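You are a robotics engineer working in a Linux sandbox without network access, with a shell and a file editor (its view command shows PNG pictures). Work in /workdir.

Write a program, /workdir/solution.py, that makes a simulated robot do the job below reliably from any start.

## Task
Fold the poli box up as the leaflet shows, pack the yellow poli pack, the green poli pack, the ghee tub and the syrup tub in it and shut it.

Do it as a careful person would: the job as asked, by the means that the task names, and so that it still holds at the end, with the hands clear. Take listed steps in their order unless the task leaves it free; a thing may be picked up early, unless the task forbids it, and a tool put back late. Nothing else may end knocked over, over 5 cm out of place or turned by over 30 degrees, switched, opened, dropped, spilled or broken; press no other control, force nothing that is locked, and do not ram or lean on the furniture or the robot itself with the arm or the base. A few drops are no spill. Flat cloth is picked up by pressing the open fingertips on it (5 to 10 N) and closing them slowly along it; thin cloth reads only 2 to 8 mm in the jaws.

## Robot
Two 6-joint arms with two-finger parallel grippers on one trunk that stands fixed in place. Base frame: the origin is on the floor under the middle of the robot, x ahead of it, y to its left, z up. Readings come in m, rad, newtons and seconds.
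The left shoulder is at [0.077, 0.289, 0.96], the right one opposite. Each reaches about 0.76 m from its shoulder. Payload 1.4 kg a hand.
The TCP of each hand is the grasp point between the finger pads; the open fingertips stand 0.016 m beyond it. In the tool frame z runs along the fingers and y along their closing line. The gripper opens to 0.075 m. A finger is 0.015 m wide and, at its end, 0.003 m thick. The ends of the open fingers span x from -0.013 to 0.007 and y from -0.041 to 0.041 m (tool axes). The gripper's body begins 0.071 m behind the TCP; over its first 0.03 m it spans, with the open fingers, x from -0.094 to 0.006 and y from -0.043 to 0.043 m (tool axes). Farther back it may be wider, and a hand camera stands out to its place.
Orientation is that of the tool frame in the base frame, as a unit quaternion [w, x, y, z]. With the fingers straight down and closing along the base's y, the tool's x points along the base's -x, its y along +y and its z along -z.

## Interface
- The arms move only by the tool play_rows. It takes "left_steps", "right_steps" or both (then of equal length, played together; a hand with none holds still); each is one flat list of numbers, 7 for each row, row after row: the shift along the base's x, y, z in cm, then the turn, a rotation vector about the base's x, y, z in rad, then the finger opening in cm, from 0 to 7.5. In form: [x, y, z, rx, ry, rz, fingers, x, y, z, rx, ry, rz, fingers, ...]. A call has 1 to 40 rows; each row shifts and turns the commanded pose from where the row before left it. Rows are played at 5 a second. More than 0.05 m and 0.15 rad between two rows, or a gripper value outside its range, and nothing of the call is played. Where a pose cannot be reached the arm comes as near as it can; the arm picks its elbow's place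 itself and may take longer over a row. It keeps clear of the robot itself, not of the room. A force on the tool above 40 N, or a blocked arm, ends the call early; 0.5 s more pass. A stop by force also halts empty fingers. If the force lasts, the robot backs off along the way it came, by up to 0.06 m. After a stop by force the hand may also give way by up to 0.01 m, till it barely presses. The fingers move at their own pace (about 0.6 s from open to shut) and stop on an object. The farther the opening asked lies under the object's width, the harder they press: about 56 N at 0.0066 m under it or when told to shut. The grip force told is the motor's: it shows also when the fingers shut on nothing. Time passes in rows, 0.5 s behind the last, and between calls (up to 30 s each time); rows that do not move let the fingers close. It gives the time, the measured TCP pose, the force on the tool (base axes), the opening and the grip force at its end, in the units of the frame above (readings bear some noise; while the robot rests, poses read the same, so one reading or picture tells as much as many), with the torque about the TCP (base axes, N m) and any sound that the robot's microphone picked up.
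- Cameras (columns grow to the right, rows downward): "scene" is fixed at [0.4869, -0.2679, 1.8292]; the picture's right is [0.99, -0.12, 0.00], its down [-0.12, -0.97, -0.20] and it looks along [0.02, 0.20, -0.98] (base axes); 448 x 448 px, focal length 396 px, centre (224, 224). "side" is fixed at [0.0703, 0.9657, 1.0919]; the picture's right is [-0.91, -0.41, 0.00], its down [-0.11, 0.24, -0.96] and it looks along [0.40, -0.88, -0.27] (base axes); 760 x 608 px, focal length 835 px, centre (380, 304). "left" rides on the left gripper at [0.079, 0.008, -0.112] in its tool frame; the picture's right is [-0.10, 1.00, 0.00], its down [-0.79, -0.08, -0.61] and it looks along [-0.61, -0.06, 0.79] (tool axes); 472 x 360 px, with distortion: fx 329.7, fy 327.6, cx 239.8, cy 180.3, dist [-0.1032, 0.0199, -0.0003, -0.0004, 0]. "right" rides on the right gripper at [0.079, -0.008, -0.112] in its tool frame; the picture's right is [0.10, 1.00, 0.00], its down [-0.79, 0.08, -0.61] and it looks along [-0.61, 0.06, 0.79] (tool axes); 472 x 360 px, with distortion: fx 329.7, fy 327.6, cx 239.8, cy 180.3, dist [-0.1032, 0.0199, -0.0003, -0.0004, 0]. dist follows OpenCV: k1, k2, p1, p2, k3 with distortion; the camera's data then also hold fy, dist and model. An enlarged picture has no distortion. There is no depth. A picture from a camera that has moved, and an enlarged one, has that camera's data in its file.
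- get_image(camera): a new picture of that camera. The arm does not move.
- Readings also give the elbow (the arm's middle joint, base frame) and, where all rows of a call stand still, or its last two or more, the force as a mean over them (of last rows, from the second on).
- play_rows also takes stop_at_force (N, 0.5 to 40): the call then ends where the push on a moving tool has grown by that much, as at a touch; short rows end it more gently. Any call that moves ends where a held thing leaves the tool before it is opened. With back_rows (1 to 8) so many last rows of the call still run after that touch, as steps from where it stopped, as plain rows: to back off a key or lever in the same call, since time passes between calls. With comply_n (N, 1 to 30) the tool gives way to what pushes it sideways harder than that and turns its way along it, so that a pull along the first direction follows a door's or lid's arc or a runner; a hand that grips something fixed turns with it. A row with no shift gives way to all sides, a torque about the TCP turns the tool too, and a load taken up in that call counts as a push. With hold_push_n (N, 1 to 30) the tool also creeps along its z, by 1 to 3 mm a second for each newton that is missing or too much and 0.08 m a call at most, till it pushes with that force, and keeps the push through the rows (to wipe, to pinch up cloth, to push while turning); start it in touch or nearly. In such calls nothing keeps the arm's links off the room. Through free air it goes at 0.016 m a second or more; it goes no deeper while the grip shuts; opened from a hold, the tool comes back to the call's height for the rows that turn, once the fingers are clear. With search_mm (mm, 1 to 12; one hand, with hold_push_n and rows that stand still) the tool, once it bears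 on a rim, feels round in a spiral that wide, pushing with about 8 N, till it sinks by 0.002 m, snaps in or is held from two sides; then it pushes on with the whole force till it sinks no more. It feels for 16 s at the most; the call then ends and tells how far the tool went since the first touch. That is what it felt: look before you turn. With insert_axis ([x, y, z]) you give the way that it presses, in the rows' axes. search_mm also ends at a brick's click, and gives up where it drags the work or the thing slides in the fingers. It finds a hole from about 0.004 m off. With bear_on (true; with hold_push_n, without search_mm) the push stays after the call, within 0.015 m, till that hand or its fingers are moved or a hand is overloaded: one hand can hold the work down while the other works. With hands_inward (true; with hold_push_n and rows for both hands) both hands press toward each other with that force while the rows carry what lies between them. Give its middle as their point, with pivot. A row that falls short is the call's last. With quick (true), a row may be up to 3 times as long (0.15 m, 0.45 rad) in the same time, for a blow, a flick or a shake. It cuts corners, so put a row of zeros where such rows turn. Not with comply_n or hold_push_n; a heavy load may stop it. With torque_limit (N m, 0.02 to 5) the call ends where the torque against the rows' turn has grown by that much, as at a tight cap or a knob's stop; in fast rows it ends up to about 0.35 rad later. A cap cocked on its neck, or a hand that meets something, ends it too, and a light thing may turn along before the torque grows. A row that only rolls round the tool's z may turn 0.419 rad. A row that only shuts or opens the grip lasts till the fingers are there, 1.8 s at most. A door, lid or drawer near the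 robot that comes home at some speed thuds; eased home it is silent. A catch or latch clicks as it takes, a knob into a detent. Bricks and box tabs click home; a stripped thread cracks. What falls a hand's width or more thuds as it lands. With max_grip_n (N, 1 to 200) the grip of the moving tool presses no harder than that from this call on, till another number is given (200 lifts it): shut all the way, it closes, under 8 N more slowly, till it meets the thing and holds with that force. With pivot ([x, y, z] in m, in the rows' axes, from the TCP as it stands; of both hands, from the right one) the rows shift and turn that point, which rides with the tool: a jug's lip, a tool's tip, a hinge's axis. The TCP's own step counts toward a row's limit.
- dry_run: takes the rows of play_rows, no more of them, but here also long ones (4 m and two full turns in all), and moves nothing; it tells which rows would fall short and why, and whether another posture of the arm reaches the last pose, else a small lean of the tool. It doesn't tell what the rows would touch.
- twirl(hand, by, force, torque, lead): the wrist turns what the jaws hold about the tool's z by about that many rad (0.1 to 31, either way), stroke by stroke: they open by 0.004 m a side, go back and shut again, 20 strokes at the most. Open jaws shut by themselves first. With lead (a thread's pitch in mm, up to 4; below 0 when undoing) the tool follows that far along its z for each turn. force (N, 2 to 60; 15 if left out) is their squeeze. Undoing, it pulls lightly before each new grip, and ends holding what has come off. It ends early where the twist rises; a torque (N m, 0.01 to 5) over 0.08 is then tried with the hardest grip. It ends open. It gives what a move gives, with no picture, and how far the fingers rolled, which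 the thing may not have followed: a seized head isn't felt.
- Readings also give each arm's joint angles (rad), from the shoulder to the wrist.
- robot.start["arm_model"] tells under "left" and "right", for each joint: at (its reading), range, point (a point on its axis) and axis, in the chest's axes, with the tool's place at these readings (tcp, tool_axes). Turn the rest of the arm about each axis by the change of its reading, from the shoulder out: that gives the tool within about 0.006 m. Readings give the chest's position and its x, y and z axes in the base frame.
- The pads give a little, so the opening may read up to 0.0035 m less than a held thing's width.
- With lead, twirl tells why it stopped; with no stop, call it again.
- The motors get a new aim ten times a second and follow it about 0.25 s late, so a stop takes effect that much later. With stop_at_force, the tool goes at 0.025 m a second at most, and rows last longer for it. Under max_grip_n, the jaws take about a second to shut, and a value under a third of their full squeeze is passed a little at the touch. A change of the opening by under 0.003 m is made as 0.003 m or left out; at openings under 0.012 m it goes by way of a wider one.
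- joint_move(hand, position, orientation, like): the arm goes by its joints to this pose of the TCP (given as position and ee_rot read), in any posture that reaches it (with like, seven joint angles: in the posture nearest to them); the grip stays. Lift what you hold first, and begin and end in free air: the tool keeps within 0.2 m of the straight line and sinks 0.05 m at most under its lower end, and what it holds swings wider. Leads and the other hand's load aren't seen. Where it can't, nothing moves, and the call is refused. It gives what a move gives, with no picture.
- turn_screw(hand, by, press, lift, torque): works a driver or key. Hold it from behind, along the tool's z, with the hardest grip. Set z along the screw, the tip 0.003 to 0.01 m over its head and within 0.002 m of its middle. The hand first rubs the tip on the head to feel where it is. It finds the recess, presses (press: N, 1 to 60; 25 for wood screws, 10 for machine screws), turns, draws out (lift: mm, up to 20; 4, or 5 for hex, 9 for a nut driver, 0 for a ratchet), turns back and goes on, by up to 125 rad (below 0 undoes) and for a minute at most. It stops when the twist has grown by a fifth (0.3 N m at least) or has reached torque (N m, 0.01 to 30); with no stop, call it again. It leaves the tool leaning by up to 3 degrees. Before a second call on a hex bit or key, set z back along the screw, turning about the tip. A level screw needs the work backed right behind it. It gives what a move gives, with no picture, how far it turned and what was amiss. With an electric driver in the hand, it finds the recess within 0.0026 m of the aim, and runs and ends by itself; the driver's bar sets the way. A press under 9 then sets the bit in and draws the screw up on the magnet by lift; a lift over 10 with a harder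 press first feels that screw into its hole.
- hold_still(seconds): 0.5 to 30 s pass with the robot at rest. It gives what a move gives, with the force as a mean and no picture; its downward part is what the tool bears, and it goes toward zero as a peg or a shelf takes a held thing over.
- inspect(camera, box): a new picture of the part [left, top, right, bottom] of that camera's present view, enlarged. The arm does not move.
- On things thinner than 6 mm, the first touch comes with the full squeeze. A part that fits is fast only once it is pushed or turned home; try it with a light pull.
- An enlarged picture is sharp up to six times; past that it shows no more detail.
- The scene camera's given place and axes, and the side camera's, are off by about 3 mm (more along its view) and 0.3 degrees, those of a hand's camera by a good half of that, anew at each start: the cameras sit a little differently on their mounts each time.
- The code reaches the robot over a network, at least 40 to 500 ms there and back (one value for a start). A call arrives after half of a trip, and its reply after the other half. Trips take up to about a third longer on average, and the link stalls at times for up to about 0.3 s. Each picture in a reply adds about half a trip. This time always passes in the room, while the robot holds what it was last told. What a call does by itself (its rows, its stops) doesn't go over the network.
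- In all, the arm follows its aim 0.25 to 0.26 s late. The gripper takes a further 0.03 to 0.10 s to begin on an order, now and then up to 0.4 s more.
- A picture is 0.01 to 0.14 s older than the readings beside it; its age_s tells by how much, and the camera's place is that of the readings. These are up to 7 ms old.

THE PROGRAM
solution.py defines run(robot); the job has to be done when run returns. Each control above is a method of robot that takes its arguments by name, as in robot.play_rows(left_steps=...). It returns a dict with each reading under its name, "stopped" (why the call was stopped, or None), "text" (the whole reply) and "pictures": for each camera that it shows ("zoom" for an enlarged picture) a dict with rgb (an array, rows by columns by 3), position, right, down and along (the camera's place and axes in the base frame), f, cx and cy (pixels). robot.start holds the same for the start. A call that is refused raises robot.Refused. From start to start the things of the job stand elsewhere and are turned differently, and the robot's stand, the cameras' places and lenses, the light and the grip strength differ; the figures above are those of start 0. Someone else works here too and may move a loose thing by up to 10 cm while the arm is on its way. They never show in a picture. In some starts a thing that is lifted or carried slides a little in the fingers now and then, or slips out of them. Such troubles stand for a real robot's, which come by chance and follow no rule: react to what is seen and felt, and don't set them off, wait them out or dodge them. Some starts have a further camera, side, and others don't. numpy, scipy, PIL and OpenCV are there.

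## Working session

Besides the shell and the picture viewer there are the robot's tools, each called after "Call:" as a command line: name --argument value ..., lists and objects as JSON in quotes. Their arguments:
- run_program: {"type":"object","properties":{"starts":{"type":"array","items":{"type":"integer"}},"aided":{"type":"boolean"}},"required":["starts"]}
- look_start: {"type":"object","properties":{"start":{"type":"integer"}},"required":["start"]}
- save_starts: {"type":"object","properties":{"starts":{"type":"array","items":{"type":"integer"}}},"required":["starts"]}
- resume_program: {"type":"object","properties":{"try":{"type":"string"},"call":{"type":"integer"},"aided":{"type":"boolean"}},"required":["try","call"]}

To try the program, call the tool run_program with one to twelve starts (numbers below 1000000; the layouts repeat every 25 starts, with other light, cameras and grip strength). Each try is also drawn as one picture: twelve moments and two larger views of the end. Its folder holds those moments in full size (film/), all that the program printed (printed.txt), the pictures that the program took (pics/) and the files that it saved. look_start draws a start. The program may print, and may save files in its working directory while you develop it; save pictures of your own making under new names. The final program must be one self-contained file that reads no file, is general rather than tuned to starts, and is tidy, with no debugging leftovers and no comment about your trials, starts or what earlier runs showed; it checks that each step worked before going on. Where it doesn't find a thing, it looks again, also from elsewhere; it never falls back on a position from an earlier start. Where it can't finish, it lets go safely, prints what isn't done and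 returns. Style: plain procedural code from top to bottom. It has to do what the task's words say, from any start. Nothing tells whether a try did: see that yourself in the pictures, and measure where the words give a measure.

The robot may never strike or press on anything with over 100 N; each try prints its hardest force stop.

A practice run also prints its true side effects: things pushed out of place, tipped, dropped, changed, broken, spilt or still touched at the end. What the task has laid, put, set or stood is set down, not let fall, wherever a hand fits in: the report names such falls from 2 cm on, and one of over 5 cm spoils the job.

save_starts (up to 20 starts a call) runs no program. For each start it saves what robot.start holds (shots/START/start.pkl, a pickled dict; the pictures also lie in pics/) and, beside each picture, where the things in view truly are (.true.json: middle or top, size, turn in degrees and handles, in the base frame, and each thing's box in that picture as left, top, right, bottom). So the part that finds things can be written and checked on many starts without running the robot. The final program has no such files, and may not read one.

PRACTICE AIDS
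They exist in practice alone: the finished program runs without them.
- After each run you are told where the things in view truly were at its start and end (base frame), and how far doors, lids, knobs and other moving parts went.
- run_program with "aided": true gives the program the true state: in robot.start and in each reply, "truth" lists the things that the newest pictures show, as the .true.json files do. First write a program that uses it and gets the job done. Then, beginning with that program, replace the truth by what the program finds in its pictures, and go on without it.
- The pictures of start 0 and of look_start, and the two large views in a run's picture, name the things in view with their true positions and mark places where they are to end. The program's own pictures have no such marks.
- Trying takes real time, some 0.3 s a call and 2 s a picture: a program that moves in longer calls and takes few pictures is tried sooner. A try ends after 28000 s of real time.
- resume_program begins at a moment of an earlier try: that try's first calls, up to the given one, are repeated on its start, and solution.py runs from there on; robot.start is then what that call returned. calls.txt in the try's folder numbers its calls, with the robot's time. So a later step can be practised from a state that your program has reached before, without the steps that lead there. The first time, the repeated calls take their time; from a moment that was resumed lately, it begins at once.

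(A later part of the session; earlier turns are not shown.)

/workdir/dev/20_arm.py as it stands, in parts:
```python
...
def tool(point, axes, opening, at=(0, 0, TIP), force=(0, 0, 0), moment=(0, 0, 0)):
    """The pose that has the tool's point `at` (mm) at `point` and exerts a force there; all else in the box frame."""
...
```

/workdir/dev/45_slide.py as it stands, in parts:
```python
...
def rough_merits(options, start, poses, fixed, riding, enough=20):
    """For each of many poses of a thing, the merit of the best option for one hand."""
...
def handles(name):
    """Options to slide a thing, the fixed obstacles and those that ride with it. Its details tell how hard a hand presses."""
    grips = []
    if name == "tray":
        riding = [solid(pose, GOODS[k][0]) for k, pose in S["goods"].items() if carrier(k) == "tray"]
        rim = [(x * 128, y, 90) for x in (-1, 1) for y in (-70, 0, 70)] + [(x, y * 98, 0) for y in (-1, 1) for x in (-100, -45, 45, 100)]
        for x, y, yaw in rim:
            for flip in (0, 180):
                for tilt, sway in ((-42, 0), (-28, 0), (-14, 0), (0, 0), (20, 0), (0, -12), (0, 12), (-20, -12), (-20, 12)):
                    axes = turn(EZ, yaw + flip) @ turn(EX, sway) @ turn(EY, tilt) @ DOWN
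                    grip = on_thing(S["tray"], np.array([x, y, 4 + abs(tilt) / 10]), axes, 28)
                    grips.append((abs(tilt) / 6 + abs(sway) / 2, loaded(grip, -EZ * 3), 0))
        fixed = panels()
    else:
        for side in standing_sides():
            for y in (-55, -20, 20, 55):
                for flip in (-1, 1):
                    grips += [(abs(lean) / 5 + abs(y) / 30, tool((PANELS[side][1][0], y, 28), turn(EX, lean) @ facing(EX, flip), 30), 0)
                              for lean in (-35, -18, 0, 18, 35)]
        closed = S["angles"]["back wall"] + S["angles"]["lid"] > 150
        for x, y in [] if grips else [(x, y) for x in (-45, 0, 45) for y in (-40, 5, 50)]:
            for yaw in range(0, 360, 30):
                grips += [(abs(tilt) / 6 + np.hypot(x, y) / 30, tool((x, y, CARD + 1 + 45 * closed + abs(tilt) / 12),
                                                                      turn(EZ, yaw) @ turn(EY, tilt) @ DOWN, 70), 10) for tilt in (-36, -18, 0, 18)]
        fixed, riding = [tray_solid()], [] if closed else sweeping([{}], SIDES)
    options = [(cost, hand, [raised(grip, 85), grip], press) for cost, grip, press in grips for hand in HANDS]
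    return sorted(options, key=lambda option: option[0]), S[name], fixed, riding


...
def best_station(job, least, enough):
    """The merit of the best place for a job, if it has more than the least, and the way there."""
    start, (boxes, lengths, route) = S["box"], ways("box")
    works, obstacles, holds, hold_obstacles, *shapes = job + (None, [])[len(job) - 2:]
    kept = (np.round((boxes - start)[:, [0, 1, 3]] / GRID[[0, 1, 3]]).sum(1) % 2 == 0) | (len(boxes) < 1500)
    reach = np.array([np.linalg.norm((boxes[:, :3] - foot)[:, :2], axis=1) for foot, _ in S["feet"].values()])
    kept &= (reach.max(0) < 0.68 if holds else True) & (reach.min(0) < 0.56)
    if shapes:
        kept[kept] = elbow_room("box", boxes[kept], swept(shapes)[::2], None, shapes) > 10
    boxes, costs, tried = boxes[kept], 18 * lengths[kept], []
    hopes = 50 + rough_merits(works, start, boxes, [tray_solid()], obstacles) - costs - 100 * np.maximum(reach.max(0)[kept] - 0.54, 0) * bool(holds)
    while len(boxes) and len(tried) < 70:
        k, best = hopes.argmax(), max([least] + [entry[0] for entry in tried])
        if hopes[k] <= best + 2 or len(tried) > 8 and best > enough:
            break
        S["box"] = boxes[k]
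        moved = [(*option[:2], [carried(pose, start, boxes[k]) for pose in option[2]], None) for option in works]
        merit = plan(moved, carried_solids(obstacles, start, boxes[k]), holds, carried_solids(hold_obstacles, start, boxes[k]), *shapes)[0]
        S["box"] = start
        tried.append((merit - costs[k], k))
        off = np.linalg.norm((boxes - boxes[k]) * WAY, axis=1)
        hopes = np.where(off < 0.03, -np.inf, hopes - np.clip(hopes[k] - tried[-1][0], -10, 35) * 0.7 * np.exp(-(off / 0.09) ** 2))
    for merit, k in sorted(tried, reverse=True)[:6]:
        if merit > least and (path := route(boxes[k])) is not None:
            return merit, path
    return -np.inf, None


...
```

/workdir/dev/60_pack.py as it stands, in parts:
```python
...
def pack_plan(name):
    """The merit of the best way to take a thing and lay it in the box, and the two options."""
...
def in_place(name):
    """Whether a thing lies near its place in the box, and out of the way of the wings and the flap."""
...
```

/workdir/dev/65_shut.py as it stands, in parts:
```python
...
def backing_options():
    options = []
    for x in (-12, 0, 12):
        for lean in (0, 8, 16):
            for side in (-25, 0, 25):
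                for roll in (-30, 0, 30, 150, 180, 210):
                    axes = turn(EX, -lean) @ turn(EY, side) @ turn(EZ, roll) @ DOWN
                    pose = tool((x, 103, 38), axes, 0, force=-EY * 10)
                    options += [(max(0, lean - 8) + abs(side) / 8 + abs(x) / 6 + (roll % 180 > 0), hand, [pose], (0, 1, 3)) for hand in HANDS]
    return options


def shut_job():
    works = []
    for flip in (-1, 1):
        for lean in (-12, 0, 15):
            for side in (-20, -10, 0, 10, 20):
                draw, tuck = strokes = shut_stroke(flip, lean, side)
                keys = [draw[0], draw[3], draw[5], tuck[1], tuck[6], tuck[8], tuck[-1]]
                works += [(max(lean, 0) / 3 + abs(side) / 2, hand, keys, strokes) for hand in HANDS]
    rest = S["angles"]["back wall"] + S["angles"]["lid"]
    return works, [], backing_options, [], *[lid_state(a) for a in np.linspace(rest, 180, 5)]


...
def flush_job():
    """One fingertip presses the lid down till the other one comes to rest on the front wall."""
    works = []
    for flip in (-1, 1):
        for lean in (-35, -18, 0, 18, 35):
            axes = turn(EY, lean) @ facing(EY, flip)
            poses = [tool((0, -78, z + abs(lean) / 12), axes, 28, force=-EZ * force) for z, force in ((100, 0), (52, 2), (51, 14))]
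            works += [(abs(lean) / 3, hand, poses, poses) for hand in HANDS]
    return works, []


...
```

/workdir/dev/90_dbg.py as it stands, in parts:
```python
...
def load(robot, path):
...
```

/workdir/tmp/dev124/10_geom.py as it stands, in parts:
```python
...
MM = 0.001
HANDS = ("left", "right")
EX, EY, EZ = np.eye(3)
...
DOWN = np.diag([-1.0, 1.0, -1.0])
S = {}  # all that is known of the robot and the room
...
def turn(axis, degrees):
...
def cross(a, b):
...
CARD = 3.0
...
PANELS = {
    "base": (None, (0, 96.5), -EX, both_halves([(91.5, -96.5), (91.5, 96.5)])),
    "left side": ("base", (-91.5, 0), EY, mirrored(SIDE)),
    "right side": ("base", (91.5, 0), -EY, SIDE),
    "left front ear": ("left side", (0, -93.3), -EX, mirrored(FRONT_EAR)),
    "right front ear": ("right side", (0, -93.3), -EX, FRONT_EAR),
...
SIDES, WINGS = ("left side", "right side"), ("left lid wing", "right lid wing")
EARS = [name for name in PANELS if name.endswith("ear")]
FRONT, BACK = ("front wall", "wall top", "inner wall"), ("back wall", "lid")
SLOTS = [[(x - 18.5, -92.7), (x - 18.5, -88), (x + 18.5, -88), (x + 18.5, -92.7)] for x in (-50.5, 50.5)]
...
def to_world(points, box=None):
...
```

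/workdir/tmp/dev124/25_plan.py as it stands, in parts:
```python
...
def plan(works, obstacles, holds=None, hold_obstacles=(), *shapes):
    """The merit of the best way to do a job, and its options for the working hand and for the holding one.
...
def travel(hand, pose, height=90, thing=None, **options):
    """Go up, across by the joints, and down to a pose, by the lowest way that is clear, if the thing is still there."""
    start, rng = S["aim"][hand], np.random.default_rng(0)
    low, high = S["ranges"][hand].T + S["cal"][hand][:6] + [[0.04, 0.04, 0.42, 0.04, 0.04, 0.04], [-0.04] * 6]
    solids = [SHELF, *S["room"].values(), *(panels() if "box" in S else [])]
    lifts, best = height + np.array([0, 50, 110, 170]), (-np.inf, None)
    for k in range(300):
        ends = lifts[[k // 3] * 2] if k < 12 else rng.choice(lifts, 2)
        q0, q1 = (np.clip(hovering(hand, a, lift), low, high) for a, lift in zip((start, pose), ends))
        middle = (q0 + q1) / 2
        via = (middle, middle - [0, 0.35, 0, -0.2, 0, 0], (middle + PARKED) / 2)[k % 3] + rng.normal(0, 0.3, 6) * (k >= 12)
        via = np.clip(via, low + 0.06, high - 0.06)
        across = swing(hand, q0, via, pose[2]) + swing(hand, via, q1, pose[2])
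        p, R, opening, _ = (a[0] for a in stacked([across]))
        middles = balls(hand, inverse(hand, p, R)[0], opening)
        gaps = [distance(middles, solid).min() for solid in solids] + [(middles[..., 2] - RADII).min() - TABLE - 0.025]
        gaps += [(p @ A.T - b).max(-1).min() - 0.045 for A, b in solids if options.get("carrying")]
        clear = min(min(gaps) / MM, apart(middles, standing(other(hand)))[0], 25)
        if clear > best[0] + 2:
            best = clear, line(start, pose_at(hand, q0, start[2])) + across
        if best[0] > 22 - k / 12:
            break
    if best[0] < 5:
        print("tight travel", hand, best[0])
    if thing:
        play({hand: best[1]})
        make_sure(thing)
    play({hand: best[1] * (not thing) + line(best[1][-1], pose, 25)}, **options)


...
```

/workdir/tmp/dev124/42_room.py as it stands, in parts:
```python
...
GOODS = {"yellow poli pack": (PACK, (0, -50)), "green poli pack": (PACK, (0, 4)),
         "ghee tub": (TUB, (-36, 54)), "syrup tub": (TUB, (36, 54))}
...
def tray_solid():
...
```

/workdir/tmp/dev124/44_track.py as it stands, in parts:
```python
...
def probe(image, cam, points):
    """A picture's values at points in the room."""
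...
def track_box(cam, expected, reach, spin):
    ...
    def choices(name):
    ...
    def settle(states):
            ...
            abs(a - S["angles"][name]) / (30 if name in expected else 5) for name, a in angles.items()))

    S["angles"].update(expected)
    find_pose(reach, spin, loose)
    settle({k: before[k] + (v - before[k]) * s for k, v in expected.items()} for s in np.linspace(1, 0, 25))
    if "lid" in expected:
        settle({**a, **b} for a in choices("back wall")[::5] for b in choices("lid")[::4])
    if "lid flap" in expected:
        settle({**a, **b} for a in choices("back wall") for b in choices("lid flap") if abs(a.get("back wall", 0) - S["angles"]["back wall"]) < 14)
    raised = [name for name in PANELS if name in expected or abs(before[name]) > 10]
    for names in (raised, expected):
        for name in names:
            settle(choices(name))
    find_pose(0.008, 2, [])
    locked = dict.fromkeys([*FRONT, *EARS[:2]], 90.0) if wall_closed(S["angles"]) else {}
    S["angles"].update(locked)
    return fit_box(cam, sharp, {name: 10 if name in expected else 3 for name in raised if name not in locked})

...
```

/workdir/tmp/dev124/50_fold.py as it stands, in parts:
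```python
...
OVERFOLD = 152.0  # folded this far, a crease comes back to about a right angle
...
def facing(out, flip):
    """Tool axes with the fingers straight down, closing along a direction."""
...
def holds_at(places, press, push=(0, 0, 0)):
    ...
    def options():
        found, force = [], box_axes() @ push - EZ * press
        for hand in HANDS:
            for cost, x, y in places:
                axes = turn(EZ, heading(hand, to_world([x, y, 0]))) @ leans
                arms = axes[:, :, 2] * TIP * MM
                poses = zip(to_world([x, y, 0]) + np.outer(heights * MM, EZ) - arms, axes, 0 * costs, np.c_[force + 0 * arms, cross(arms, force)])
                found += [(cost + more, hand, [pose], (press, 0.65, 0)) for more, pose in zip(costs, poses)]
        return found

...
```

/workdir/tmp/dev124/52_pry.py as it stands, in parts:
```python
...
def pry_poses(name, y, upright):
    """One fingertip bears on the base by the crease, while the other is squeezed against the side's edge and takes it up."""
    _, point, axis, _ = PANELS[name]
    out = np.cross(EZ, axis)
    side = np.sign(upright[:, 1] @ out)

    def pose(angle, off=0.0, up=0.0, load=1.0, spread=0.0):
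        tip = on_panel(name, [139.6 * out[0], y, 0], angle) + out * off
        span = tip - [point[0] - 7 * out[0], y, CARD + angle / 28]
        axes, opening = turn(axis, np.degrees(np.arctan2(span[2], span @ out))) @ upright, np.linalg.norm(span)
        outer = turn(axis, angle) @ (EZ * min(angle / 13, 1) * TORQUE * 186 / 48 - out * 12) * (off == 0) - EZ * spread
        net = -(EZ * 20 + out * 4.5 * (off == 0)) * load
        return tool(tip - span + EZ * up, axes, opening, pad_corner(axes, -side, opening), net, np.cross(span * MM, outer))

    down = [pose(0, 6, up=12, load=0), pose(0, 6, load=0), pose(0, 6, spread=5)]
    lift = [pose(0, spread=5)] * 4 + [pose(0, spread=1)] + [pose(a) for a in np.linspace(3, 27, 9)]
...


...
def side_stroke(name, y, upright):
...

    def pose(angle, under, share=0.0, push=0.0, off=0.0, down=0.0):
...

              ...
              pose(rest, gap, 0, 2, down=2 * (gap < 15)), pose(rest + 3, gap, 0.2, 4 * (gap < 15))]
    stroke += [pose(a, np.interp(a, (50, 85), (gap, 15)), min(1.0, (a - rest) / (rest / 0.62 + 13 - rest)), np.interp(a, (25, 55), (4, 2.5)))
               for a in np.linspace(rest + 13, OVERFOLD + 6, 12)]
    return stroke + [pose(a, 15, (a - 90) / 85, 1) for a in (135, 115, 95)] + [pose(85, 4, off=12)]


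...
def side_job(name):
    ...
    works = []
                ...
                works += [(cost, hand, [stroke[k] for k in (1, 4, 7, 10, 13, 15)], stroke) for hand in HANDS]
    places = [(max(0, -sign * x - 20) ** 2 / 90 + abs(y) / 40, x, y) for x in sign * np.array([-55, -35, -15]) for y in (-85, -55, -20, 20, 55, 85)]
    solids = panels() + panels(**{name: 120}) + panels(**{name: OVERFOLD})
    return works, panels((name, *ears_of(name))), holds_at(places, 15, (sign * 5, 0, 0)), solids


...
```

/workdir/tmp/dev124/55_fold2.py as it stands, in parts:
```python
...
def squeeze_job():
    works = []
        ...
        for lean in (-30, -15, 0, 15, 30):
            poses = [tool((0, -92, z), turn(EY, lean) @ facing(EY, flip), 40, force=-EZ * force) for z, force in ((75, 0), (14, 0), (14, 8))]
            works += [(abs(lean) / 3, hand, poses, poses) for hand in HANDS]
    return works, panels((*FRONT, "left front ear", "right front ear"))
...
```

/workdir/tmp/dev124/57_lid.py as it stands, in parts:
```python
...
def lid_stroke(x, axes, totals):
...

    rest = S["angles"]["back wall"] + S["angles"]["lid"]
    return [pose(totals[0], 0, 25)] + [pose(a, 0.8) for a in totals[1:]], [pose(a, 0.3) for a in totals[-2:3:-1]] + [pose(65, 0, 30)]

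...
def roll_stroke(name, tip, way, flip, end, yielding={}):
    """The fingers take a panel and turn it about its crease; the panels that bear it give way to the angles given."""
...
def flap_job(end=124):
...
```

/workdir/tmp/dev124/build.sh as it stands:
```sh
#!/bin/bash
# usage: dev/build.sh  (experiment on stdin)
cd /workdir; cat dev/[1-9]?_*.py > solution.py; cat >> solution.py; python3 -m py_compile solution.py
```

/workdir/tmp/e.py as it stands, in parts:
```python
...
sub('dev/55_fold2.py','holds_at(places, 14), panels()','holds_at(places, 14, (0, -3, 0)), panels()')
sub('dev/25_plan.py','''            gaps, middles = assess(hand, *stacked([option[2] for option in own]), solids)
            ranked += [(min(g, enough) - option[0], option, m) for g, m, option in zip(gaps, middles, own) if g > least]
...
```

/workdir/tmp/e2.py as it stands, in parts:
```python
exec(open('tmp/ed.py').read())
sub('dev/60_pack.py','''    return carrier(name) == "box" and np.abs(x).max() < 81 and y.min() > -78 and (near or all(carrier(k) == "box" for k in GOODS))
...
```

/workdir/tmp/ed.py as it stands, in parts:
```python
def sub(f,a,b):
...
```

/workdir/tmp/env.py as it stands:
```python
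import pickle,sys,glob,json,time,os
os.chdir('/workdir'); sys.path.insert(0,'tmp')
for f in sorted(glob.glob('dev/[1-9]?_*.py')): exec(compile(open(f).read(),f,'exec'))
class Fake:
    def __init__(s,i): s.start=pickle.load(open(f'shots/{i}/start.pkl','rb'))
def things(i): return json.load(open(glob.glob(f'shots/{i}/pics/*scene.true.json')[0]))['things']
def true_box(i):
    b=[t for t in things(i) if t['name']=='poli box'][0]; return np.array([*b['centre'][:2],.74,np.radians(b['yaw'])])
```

```bash
cd /workdir; grep -h "FE=" runs/119_start150/log.txt runs/113_start1*0/log.txt | grep see | head -8 | cut -c1-200; cat > tmp/e3.py <<'E'
exec(open('tmp/ed.py').read())
sub('dev/10_geom.py','''FRONT, BACK = ("front wall", "wall top", "inner wall"), ("back wall", "lid")''','''FRONT = ("front wall", "wall top", "inner wall")''')
sub('dev/52_pry.py','''    _, point, axis, _ = PANELS[name]
    out, rest = np.cross(EZ, axis), S["angles"][name]''','''    axis = PANELS[name][2]
    out, rest = np.cross(EZ, axis), S["angles"][name]''')
sub('dev/57_lid.py','''    rest = S["angles"]["back wall"] + S["angles"]["lid"]
    return [pose(totals[0], 0, 25)]''','''    return [pose(totals[0], 0, 25)]''')
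sub('dev/25_plan.py','''    if best[0] < 5:
        print("tight travel", hand, best[0])
''','')
E
python3 tmp/e3.py; grep -n "BACK\b" dev/[1-9]*.py | head -3; head -c 600 dev/10_geom.py | head -5; awk 'length>140{print FILENAME": "FNR": "length}' dev/[1-8]?_*.py; cat dev/40_cal.py | sed -n 62,150p
```

```text
    see box #72 q0.96  d[-9, -12, -1] err[0, 2, 0] RS=94 RFE=-43 RBE=-43
    see box #123 q0.97  d[-8, 6, 1] err[0, 2, 0] LS=96 LFE=-43 LBE=-45
    see box #138 q0.95  d[-1, 1, 0] err[0, 2, 0] LS=85 LFE=88
    see box #178 q0.96  d[-1, 0, 0] err[0, 2, 0] RFE=88
    see box #83 q1.00  d[-8, -13, 0] err[-3, 3, 0] RS=86 RFE=-13 RBE=-7
    see box #164 q1.00  d[-10, -14, 1] err[-3, 2, 0] LS=86 LFE=-9 LBE=-10
    see box #179 q1.00  d[-1, -1, 0] err[-3, 2, 0] LFE=90
    see box #229 q1.00  d[0, 0, 0] err[-2, 2, 0] RFE=90
import re

import cv2
import numpy as np
from scipy import ndimage, sparse
dev/40_cal.py: 74: 142
dev/42_room.py: 153: 144
dev/44_track.py: 191: 147
dev/45_slide.py: 141: 148
dev/45_slide.py: 221: 148
dev/50_fold.py: 47: 146
dev/52_pry.py: 53: 141
dev/52_pry.py: 74: 148
dev/55_fold2.py: 147: 141
dev/57_lid.py: 74: 141
dev/65_shut.py: 39: 142

def sight_blank(cam, reach):
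    """Measure where a camera stands to the blank, and keep that for the calibration. Tells whether the blank shows."""
    fitted, information, share = fit_blank(corrected(cam), reach, [0.01] * 3 + [0.06] * 3)
    if share < 0.55:
        return False
    slack = np.diag(np.array([0.0005] * 3 + [0.0018] * 3) ** 2) * ("hand" in cam)
    spread = np.linalg.inv(information + np.eye(6) * 1e-3) + slack
    bare = {k: cam[k] for k in ("position", "axes", "hand", "q", "tool") if k in cam}
    S["sights"].append((bare, in_box_frame(fitted, S["box"]), np.linalg.cholesky(np.linalg.inv(spread)).T))
    card = to_world(S["flat edges"][0] - 8 * S["flat edges"][1])
    S["paper"][cam.get("hand", "scene")] = [
        np.nanmedian(probe(np.where(cam["hidden"], np.nan, np.float32(channel)), fitted, card)) for channel in np.moveaxis(cam["rgb"], -1, 0)]
    return True


def solve_calibration():
    """The errors of the arms and cameras and the blank's pose that explain all sights best."""
    slots = {"left": np.arange(23), "right": np.arange(23, 46), "scene": np.arange(46, 52)}
    guess = np.r_[ARM_GUESS, ARM_GUESS, np.zeros(6), S["box"][:2], TABLE, S["box"][3]]
    doubt = np.r_[ARM_DOUBT, ARM_DOUBT, 0.003, 0.003, 0.006, [0.005] * 3, 0.1, 0.1, 0.002, 0.5]
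    x = np.r_[S["cal"]["left"], S["cal"]["right"], S["cal"]["scene"], S["box"]]

    def miss(x, cam, seen, scale):
        p, R = in_box_frame(corrected(cam, x[slots[cam.get("hand", "scene")]]), x[52:])
        return scale @ np.r_[seen[1].T @ (p - seen[0]), rotvec(seen[1].T @ R)]

    for _ in range(3):
        A, b = np.diag(doubt ** -2.0), (guess - x) / doubt ** 2
        for sight in S["sights"]:
            r, J = miss(x, *sight), np.zeros((6, len(x)))
            for k in np.r_[slots[sight[0].get("hand", "scene")], 52:56]:
                J[:, k] = (miss(x + np.eye(len(x))[k] * 1e-5, *sight) - r) / 1e-5
            weight = 1 / (1 + r @ r / 60)
            A, b = A + weight * J.T @ J, b - weight * J.T @ r
        x = x + np.linalg.solve(A, b)
    S["cal"].update({name: x[index] for name, index in slots.items()})
    S["box"] = x[52:]
    return [float(np.linalg.norm(miss(x, *sight))) for sight in S["sights"]]


CAMERA = np.array([79.0, 0.0, -112.0])


def viewpoints(hand, thing, distances, count, scatter):
    """Poses, differing in all joints, from which a hand's camera looks at a thing."""
    rng, poses = np.random.default_rng(0), []
    solids = [tray_solid(), *panels()]
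    for _ in range(1500):
        target = to_world(rng.uniform([-90, -130, 0], [90, 60, 0]) * scatter, thing)
        R = (turn(EZ, heading(hand, target)) @ turn(EY, rng.uniform(-50, 15)) @ turn(EX, rng.uniform(-35, 35))
             @ turn(EZ, rng.uniform(-90, 90)) @ DOWN)
        look = R @ unit([-0.4, 0, 0.9])
        eye = target - look * rng.uniform(*distances)
        pose = eye - R @ CAMERA * MM, R, 75.0, NO_LOAD
        if look[2] > -0.7 or eye[0] < 0.23 or pose[0][0] < 0.25 or pose[0][2] < TABLE + 0.085:
            continue
        q, room = inverse(hand, *pose[:2])
        if room > 0.05 and abs(q[5]) < 1.7 and abs(q[3]) < 1.4 and q[2] > 0.45 and rank([(0, hand, [pose], None)], solids, least=20):
            poses.append((q, pose))
        if len(poses) == 50:
            break
    chosen = poses[:1]
    while len(chosen) < min(count, len(poses)):
        chosen.append(max(poses, key=lambda a: min(np.linalg.norm((a[0] - b[0]) * [2, 2, 1, 2, 2, 1]) for b in chosen)))
    return [pose for _, pose in sorted(chosen, key=lambda a: a[0][5])]


def calibrate(overview):
    """Let both hands look at the flat blank, and work out the errors. Tells whether all sights agree."""
    S["sights"], pictures = [], [overview]
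    if not sight_blank(overview, 12):
        return False
    solve_calibration()
    for hand in HANDS:
        for k, pose in enumerate(viewpoints(hand, S["box"], (0.21, 0.3), 7, 1.0)):
            travel(hand, pose, 130 if k == 0 else 0)
            pictures.append(hand_picture(hand))
            if sight_blank(pictures[-1], 48 if k < 3 else 24):
                solve_calibration()
        park(hand)
    S["sights"] = []
    if not sight_blank(scene_picture(surroundings("box", 0.01)), 4):
        return False
    for picture in pictures[1:]:
        sight_blank(picture, 12)
    misses = solve_calibration()
    good = [sight[0].get("hand") for sight, miss in zip(S["sights"], misses) if miss < 8]
    return all(good.count(hand) >= 4 for hand in HANDS)
```

```bash
cd /workdir; sed -n 151,154p dev/42_room.py; cat > tmp/e4.py <<'E'
exec(open('tmp/ed.py').read())
sub('dev/10_geom.py','import re\n','''"""Fold the poli box, pack the goods in it and shut it.

The arms and cameras are calibrated on the flat blank. For each fold the box is slid to where the hands can work on it, and
afterwards a picture tells how its panels stand; a fold that has not held is done again. At the end the tray is put back.
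"""
import re
''')
sub('dev/40_cal.py','''    S["paper"][cam.get("hand", "scene")] = [
        np.nanmedian(probe(np.where(cam["hidden"], np.nan, np.float32(channel)), fitted, card)) for channel in np.moveaxis(cam["rgb"], -1, 0)]
''','''    channels = [np.where(cam["hidden"], np.nan, np.float32(channel)) for channel in np.moveaxis(cam["rgb"], -1, 0)]
    S["paper"][cam.get("hand", "scene")] = [np.nanmedian(probe(channel, fitted, card)) for channel in channels]
''')
sub('dev/44_track.py','''        settle({**a, **b} for a in choices("back wall") for b in choices("lid flap") if abs(a.get("back wall", 0) - S["angles"]["back wall"]) < 14)
''','''        walls = [a for a in choices("back wall") if abs(a.get("back wall", 0) - S["angles"]["back wall"]) < 14]
        settle({**a, **b} for a in walls for b in choices("lid flap"))
''')
sub('dev/45_slide.py','''            for yaw in range(0, 360, 30):
                grips += [(abs(tilt) / 6 + np.hypot(x, y) / 30, tool((x, y, CARD + 1 + 45 * closed + abs(tilt) / 12),
                                                                      turn(EZ, yaw) @ turn(EY, tilt) @ DOWN, 70), 10) for tilt in (-36, -18, 0, 18)]
''','''            for yaw in range(0, 360, 30):
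                for tilt in (-36, -18, 0, 18):
                    grip = tool((x, y, CARD + 1 + 45 * closed + abs(tilt) / 12), turn(EZ, yaw) @ turn(EY, tilt) @ DOWN, 70)
                    grips.append((abs(tilt) / 6 + np.hypot(x, y) / 30, grip, 10))
''')
sub('dev/45_slide.py','''    hopes = 50 + rough_merits(works, start, boxes, [tray_solid()], obstacles) - costs - 100 * np.maximum(reach.max(0)[kept] - 0.54, 0) * bool(holds)
''','''    stretch = np.maximum(reach.max(0)[kept] - 0.54, 0) * bool(holds)
    hopes = 50 + rough_merits(works, start, boxes, [tray_solid()], obstacles) - costs - 100 * stretch
''')
sub('dev/50_fold.py','''                poses = zip(to_world([x, y, 0]) + np.outer(heights * MM, EZ) - arms, axes, 0 * costs, np.c_[force + 0 * arms, cross(arms, force)])
''','''                loads = np.c_[force + 0 * arms, cross(arms, force)]
                poses = zip(to_world([x, y, 0]) + np.outer(heights * MM, EZ) - arms, axes, 0 * costs, loads)
''')
sub('dev/52_pry.py','''    stroke += [pose(a, np.interp(a, (50, 85), (gap, 15)), min(1.0, (a - rest) / (rest / 0.62 + 13 - rest)), np.interp(a, (25, 55), (4, 2.5)))
               for a in np.linspace(rest + 13, OVERFOLD + 6, 12)]
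''','''    for a in np.linspace(rest + 13, OVERFOLD + 6, 12):
        share = min(1.0, (a - rest) / (rest / 0.62 + 13 - rest))
        stroke.append(pose(a, np.interp(a, (50, 85), (gap, 15)), share, np.interp(a, (25, 55), (4, 2.5))))
''')
sub('dev/52_pry.py','''    places = [(max(0, -sign * x - 20) ** 2 / 90 + abs(y) / 40, x, y) for x in sign * np.array([-55, -35, -15]) for y in (-85, -55, -20, 20, 55, 85)]
''','''    places = [(max(0, far - 20) ** 2 / 90 + abs(y) / 40, -sign * far, y) for far in (55, 35, 15) for y in (-85, -55, -20, 20, 55, 85)]
''')
sub('dev/55_fold2.py','''            poses = [tool((0, -92, z), turn(EY, lean) @ facing(EY, flip), 40, force=-EZ * force) for z, force in ((75, 0), (14, 0), (14, 8))]
''','''            axes = turn(EY, lean) @ facing(EY, flip)
            poses = [tool((0, -92, z), axes, 40, force=-EZ * force) for z, force in ((75, 0), (14, 0), (14, 8))]
''')
sub('dev/57_lid.py','''    works = []
    for x in (-40, 0, 40):
        for flip in (-1, 1):
            for lean in (-30, -15, 0, 15, 30):
                strokes, keys, states = roll_stroke("lid flap", (x, 344), lean - 90, flip, end, {"back wall": S["angles"]["back wall"] - 15})
''','''    works, yielding = [], {"back wall": S["angles"]["back wall"] - 15}
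    for x in (-40, 0, 40):
        for flip in (-1, 1):
            for lean in (-30, -15, 0, 15, 30):
                strokes, keys, states = roll_stroke("lid flap", (x, 344), lean - 90, flip, end, yielding)
''')
sub('dev/65_shut.py','''                    options += [(max(0, lean - 8) + abs(side) / 8 + abs(x) / 6 + (roll % 180 > 0), hand, [pose], (0, 1, 3)) for hand in HANDS]
''','''                    cost = max(0, lean - 8) + abs(side) / 8 + abs(x) / 6 + (roll % 180 > 0)
                    options += [(cost, hand, [pose], (0, 1, 3)) for hand in HANDS]
''')
E
python3 tmp/e4.py; grep -n "def holds_at" -B1 dev/50_fold.py | head -3; head -3 dev/20_arm.py dev/30_see.py
```

```text
    outline = hull((sure | fill([footprint(S["tray"], TRAY - 10)])) & (plan_points(0) @ inward > edge))
    top = fill([outline])
    things, faint = (ndimage.binary_opening(top & seen & ~table & (np.abs(tint - wood) > limit).any(-1), iterations=4) for limit in (0.2, 0.11))
    leaflet = find_leaflet([*cams, *back_views], blank)
33-
34:def holds_at(places, press, push=(0, 0, 0)):
==> dev/20_arm.py <==

# ---------------------------------------------------------------- the arms
# A pose is (place of the TCP, tool axes, opening in mm, force and moment that the tool exerts), all as they truly are.

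==> dev/30_see.py <==

# ---------------------------------------------------------------- pictures
```

```bash
cd /workdir; cat > tmp/e5.py <<'E'
exec(open('tmp/ed.py').read())
sub('dev/42_room.py','''    things, faint = (ndimage.binary_opening(top & seen & ~table & (np.abs(tint - wood) > limit).any(-1), iterations=4) for limit in (0.2, 0.11))
''','''    things, faint = (ndimage.binary_opening(top & seen & ~table & (np.abs(tint - wood) > limit).any(-1), iterations=4)
                     for limit in (0.2, 0.11))
''')
for f in ('dev/20_arm.py','dev/30_see.py'):
    s=open(f).read(); open(f,'w').write('\n'+s)
E
python3 tmp/e5.py; dev/build.sh </dev/null; rm -rf tmp/dev128; mkdir tmp/dev128; cp dev/*.py tmp/dev128/; cat > tmp/t9.py <<'E'
exec(open('/workdir/tmp/env.py').read())
import re
r='runs/124_start1013'; L=open(r+'/log.txt').read()
st=re.findall(r'@(\d+) stage (.*) t=',L); print(st)
load(None,f'{r}/state_{st[0][0]}.pkz'); print(plan(*side_job('left side'))[0], len(handles('box')[0]), best_station(side_job('left side'),0,50)[0])
load(None,f'{r}/state_{st[2][0]}.pkz'); print(plan(*squeeze_job())[0])
load(None,f'{r}/state_{st[4][0]}.pkz'); print(plan(*flap_job())[0], pack_plan('ghee tub')[0])
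load(None,f'{r}/state_{st[5][0]}.pkz'); print(plan(*shut_job())[0],[in_place(k) for k in GOODS])
E
OMP_NUM_THREADS=1 python3 tmp/t9.py
```

```text
[('52', 'look round'), ('126', 'fold up the sides'), ('221', 'fold in the ears'), ('261', 'lock the front wall'), ('357', 'fold the lid'), ('473', 'pack the goods'), ('509', 'shut the box')]
-inf 864 -inf
59.99065283760188
64.90740983267818 7.75
-inf [np.True_, np.True_, np.True_, np.True_]
```

```bash
cd /workdir; cat > tmp/t10.py <<'E'
import sys
exec(open('/workdir/tmp/env.py').read().replace("'dev/[1-9]?_*.py'", repr(sys.argv[1]+'/[1-9]?_*.py')))
import re
for r in ('runs/124_start1013','runs/124_start1015'):
    L=open(r+'/log.txt').read()
    st=re.findall(r'@(\d+) stage (.*) t=',L)
    load(None,f'{r}/state_{st[0][0]}.pkz')
    for n in SIDES:
        S['angles'][n]=7.0; j=side_job(n); print(n, plan(*j)[0], sum(o[0] for o in j[2]()), sum(o[2][3][3].sum() for o in j[0]), best_station(j,0,50)[0])
    print(sum(o[0]+o[2][1][0].sum() for o in handles('box')[0]))
E
OMP_NUM_THREADS=1 python3 tmp/t10.py dev & OMP_NUM_THREADS=1 python3 tmp/t10.py tmp/dev124 > tmp/o2; wait; cat tmp/o2
```

```text
left side -inf 14624.33333333334 476.91141975914235 -inf
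right side -16.83934542413159 14624.33333333334 -1082.4085558687286 29.864880705349403
5026.480439169878
left side -inf 14624.33333333334 414.9260875030413 -inf
right side 16.901662550102294 14624.33333333334 -1020.4232236126273 38.05863314289377
5191.799138544189
left side -inf 14624.33333333334 476.91141975914235 -inf
right side -16.83934542413159 14624.33333333334 -1082.4085558687286 29.864880705349403
5026.480439169878
left side -inf 14624.33333333334 414.9260875030413 -inf
right side 16.901662550102294 14624.33333333334 -1020.4232236126273 38.05863314289377
5191.799138544189
```

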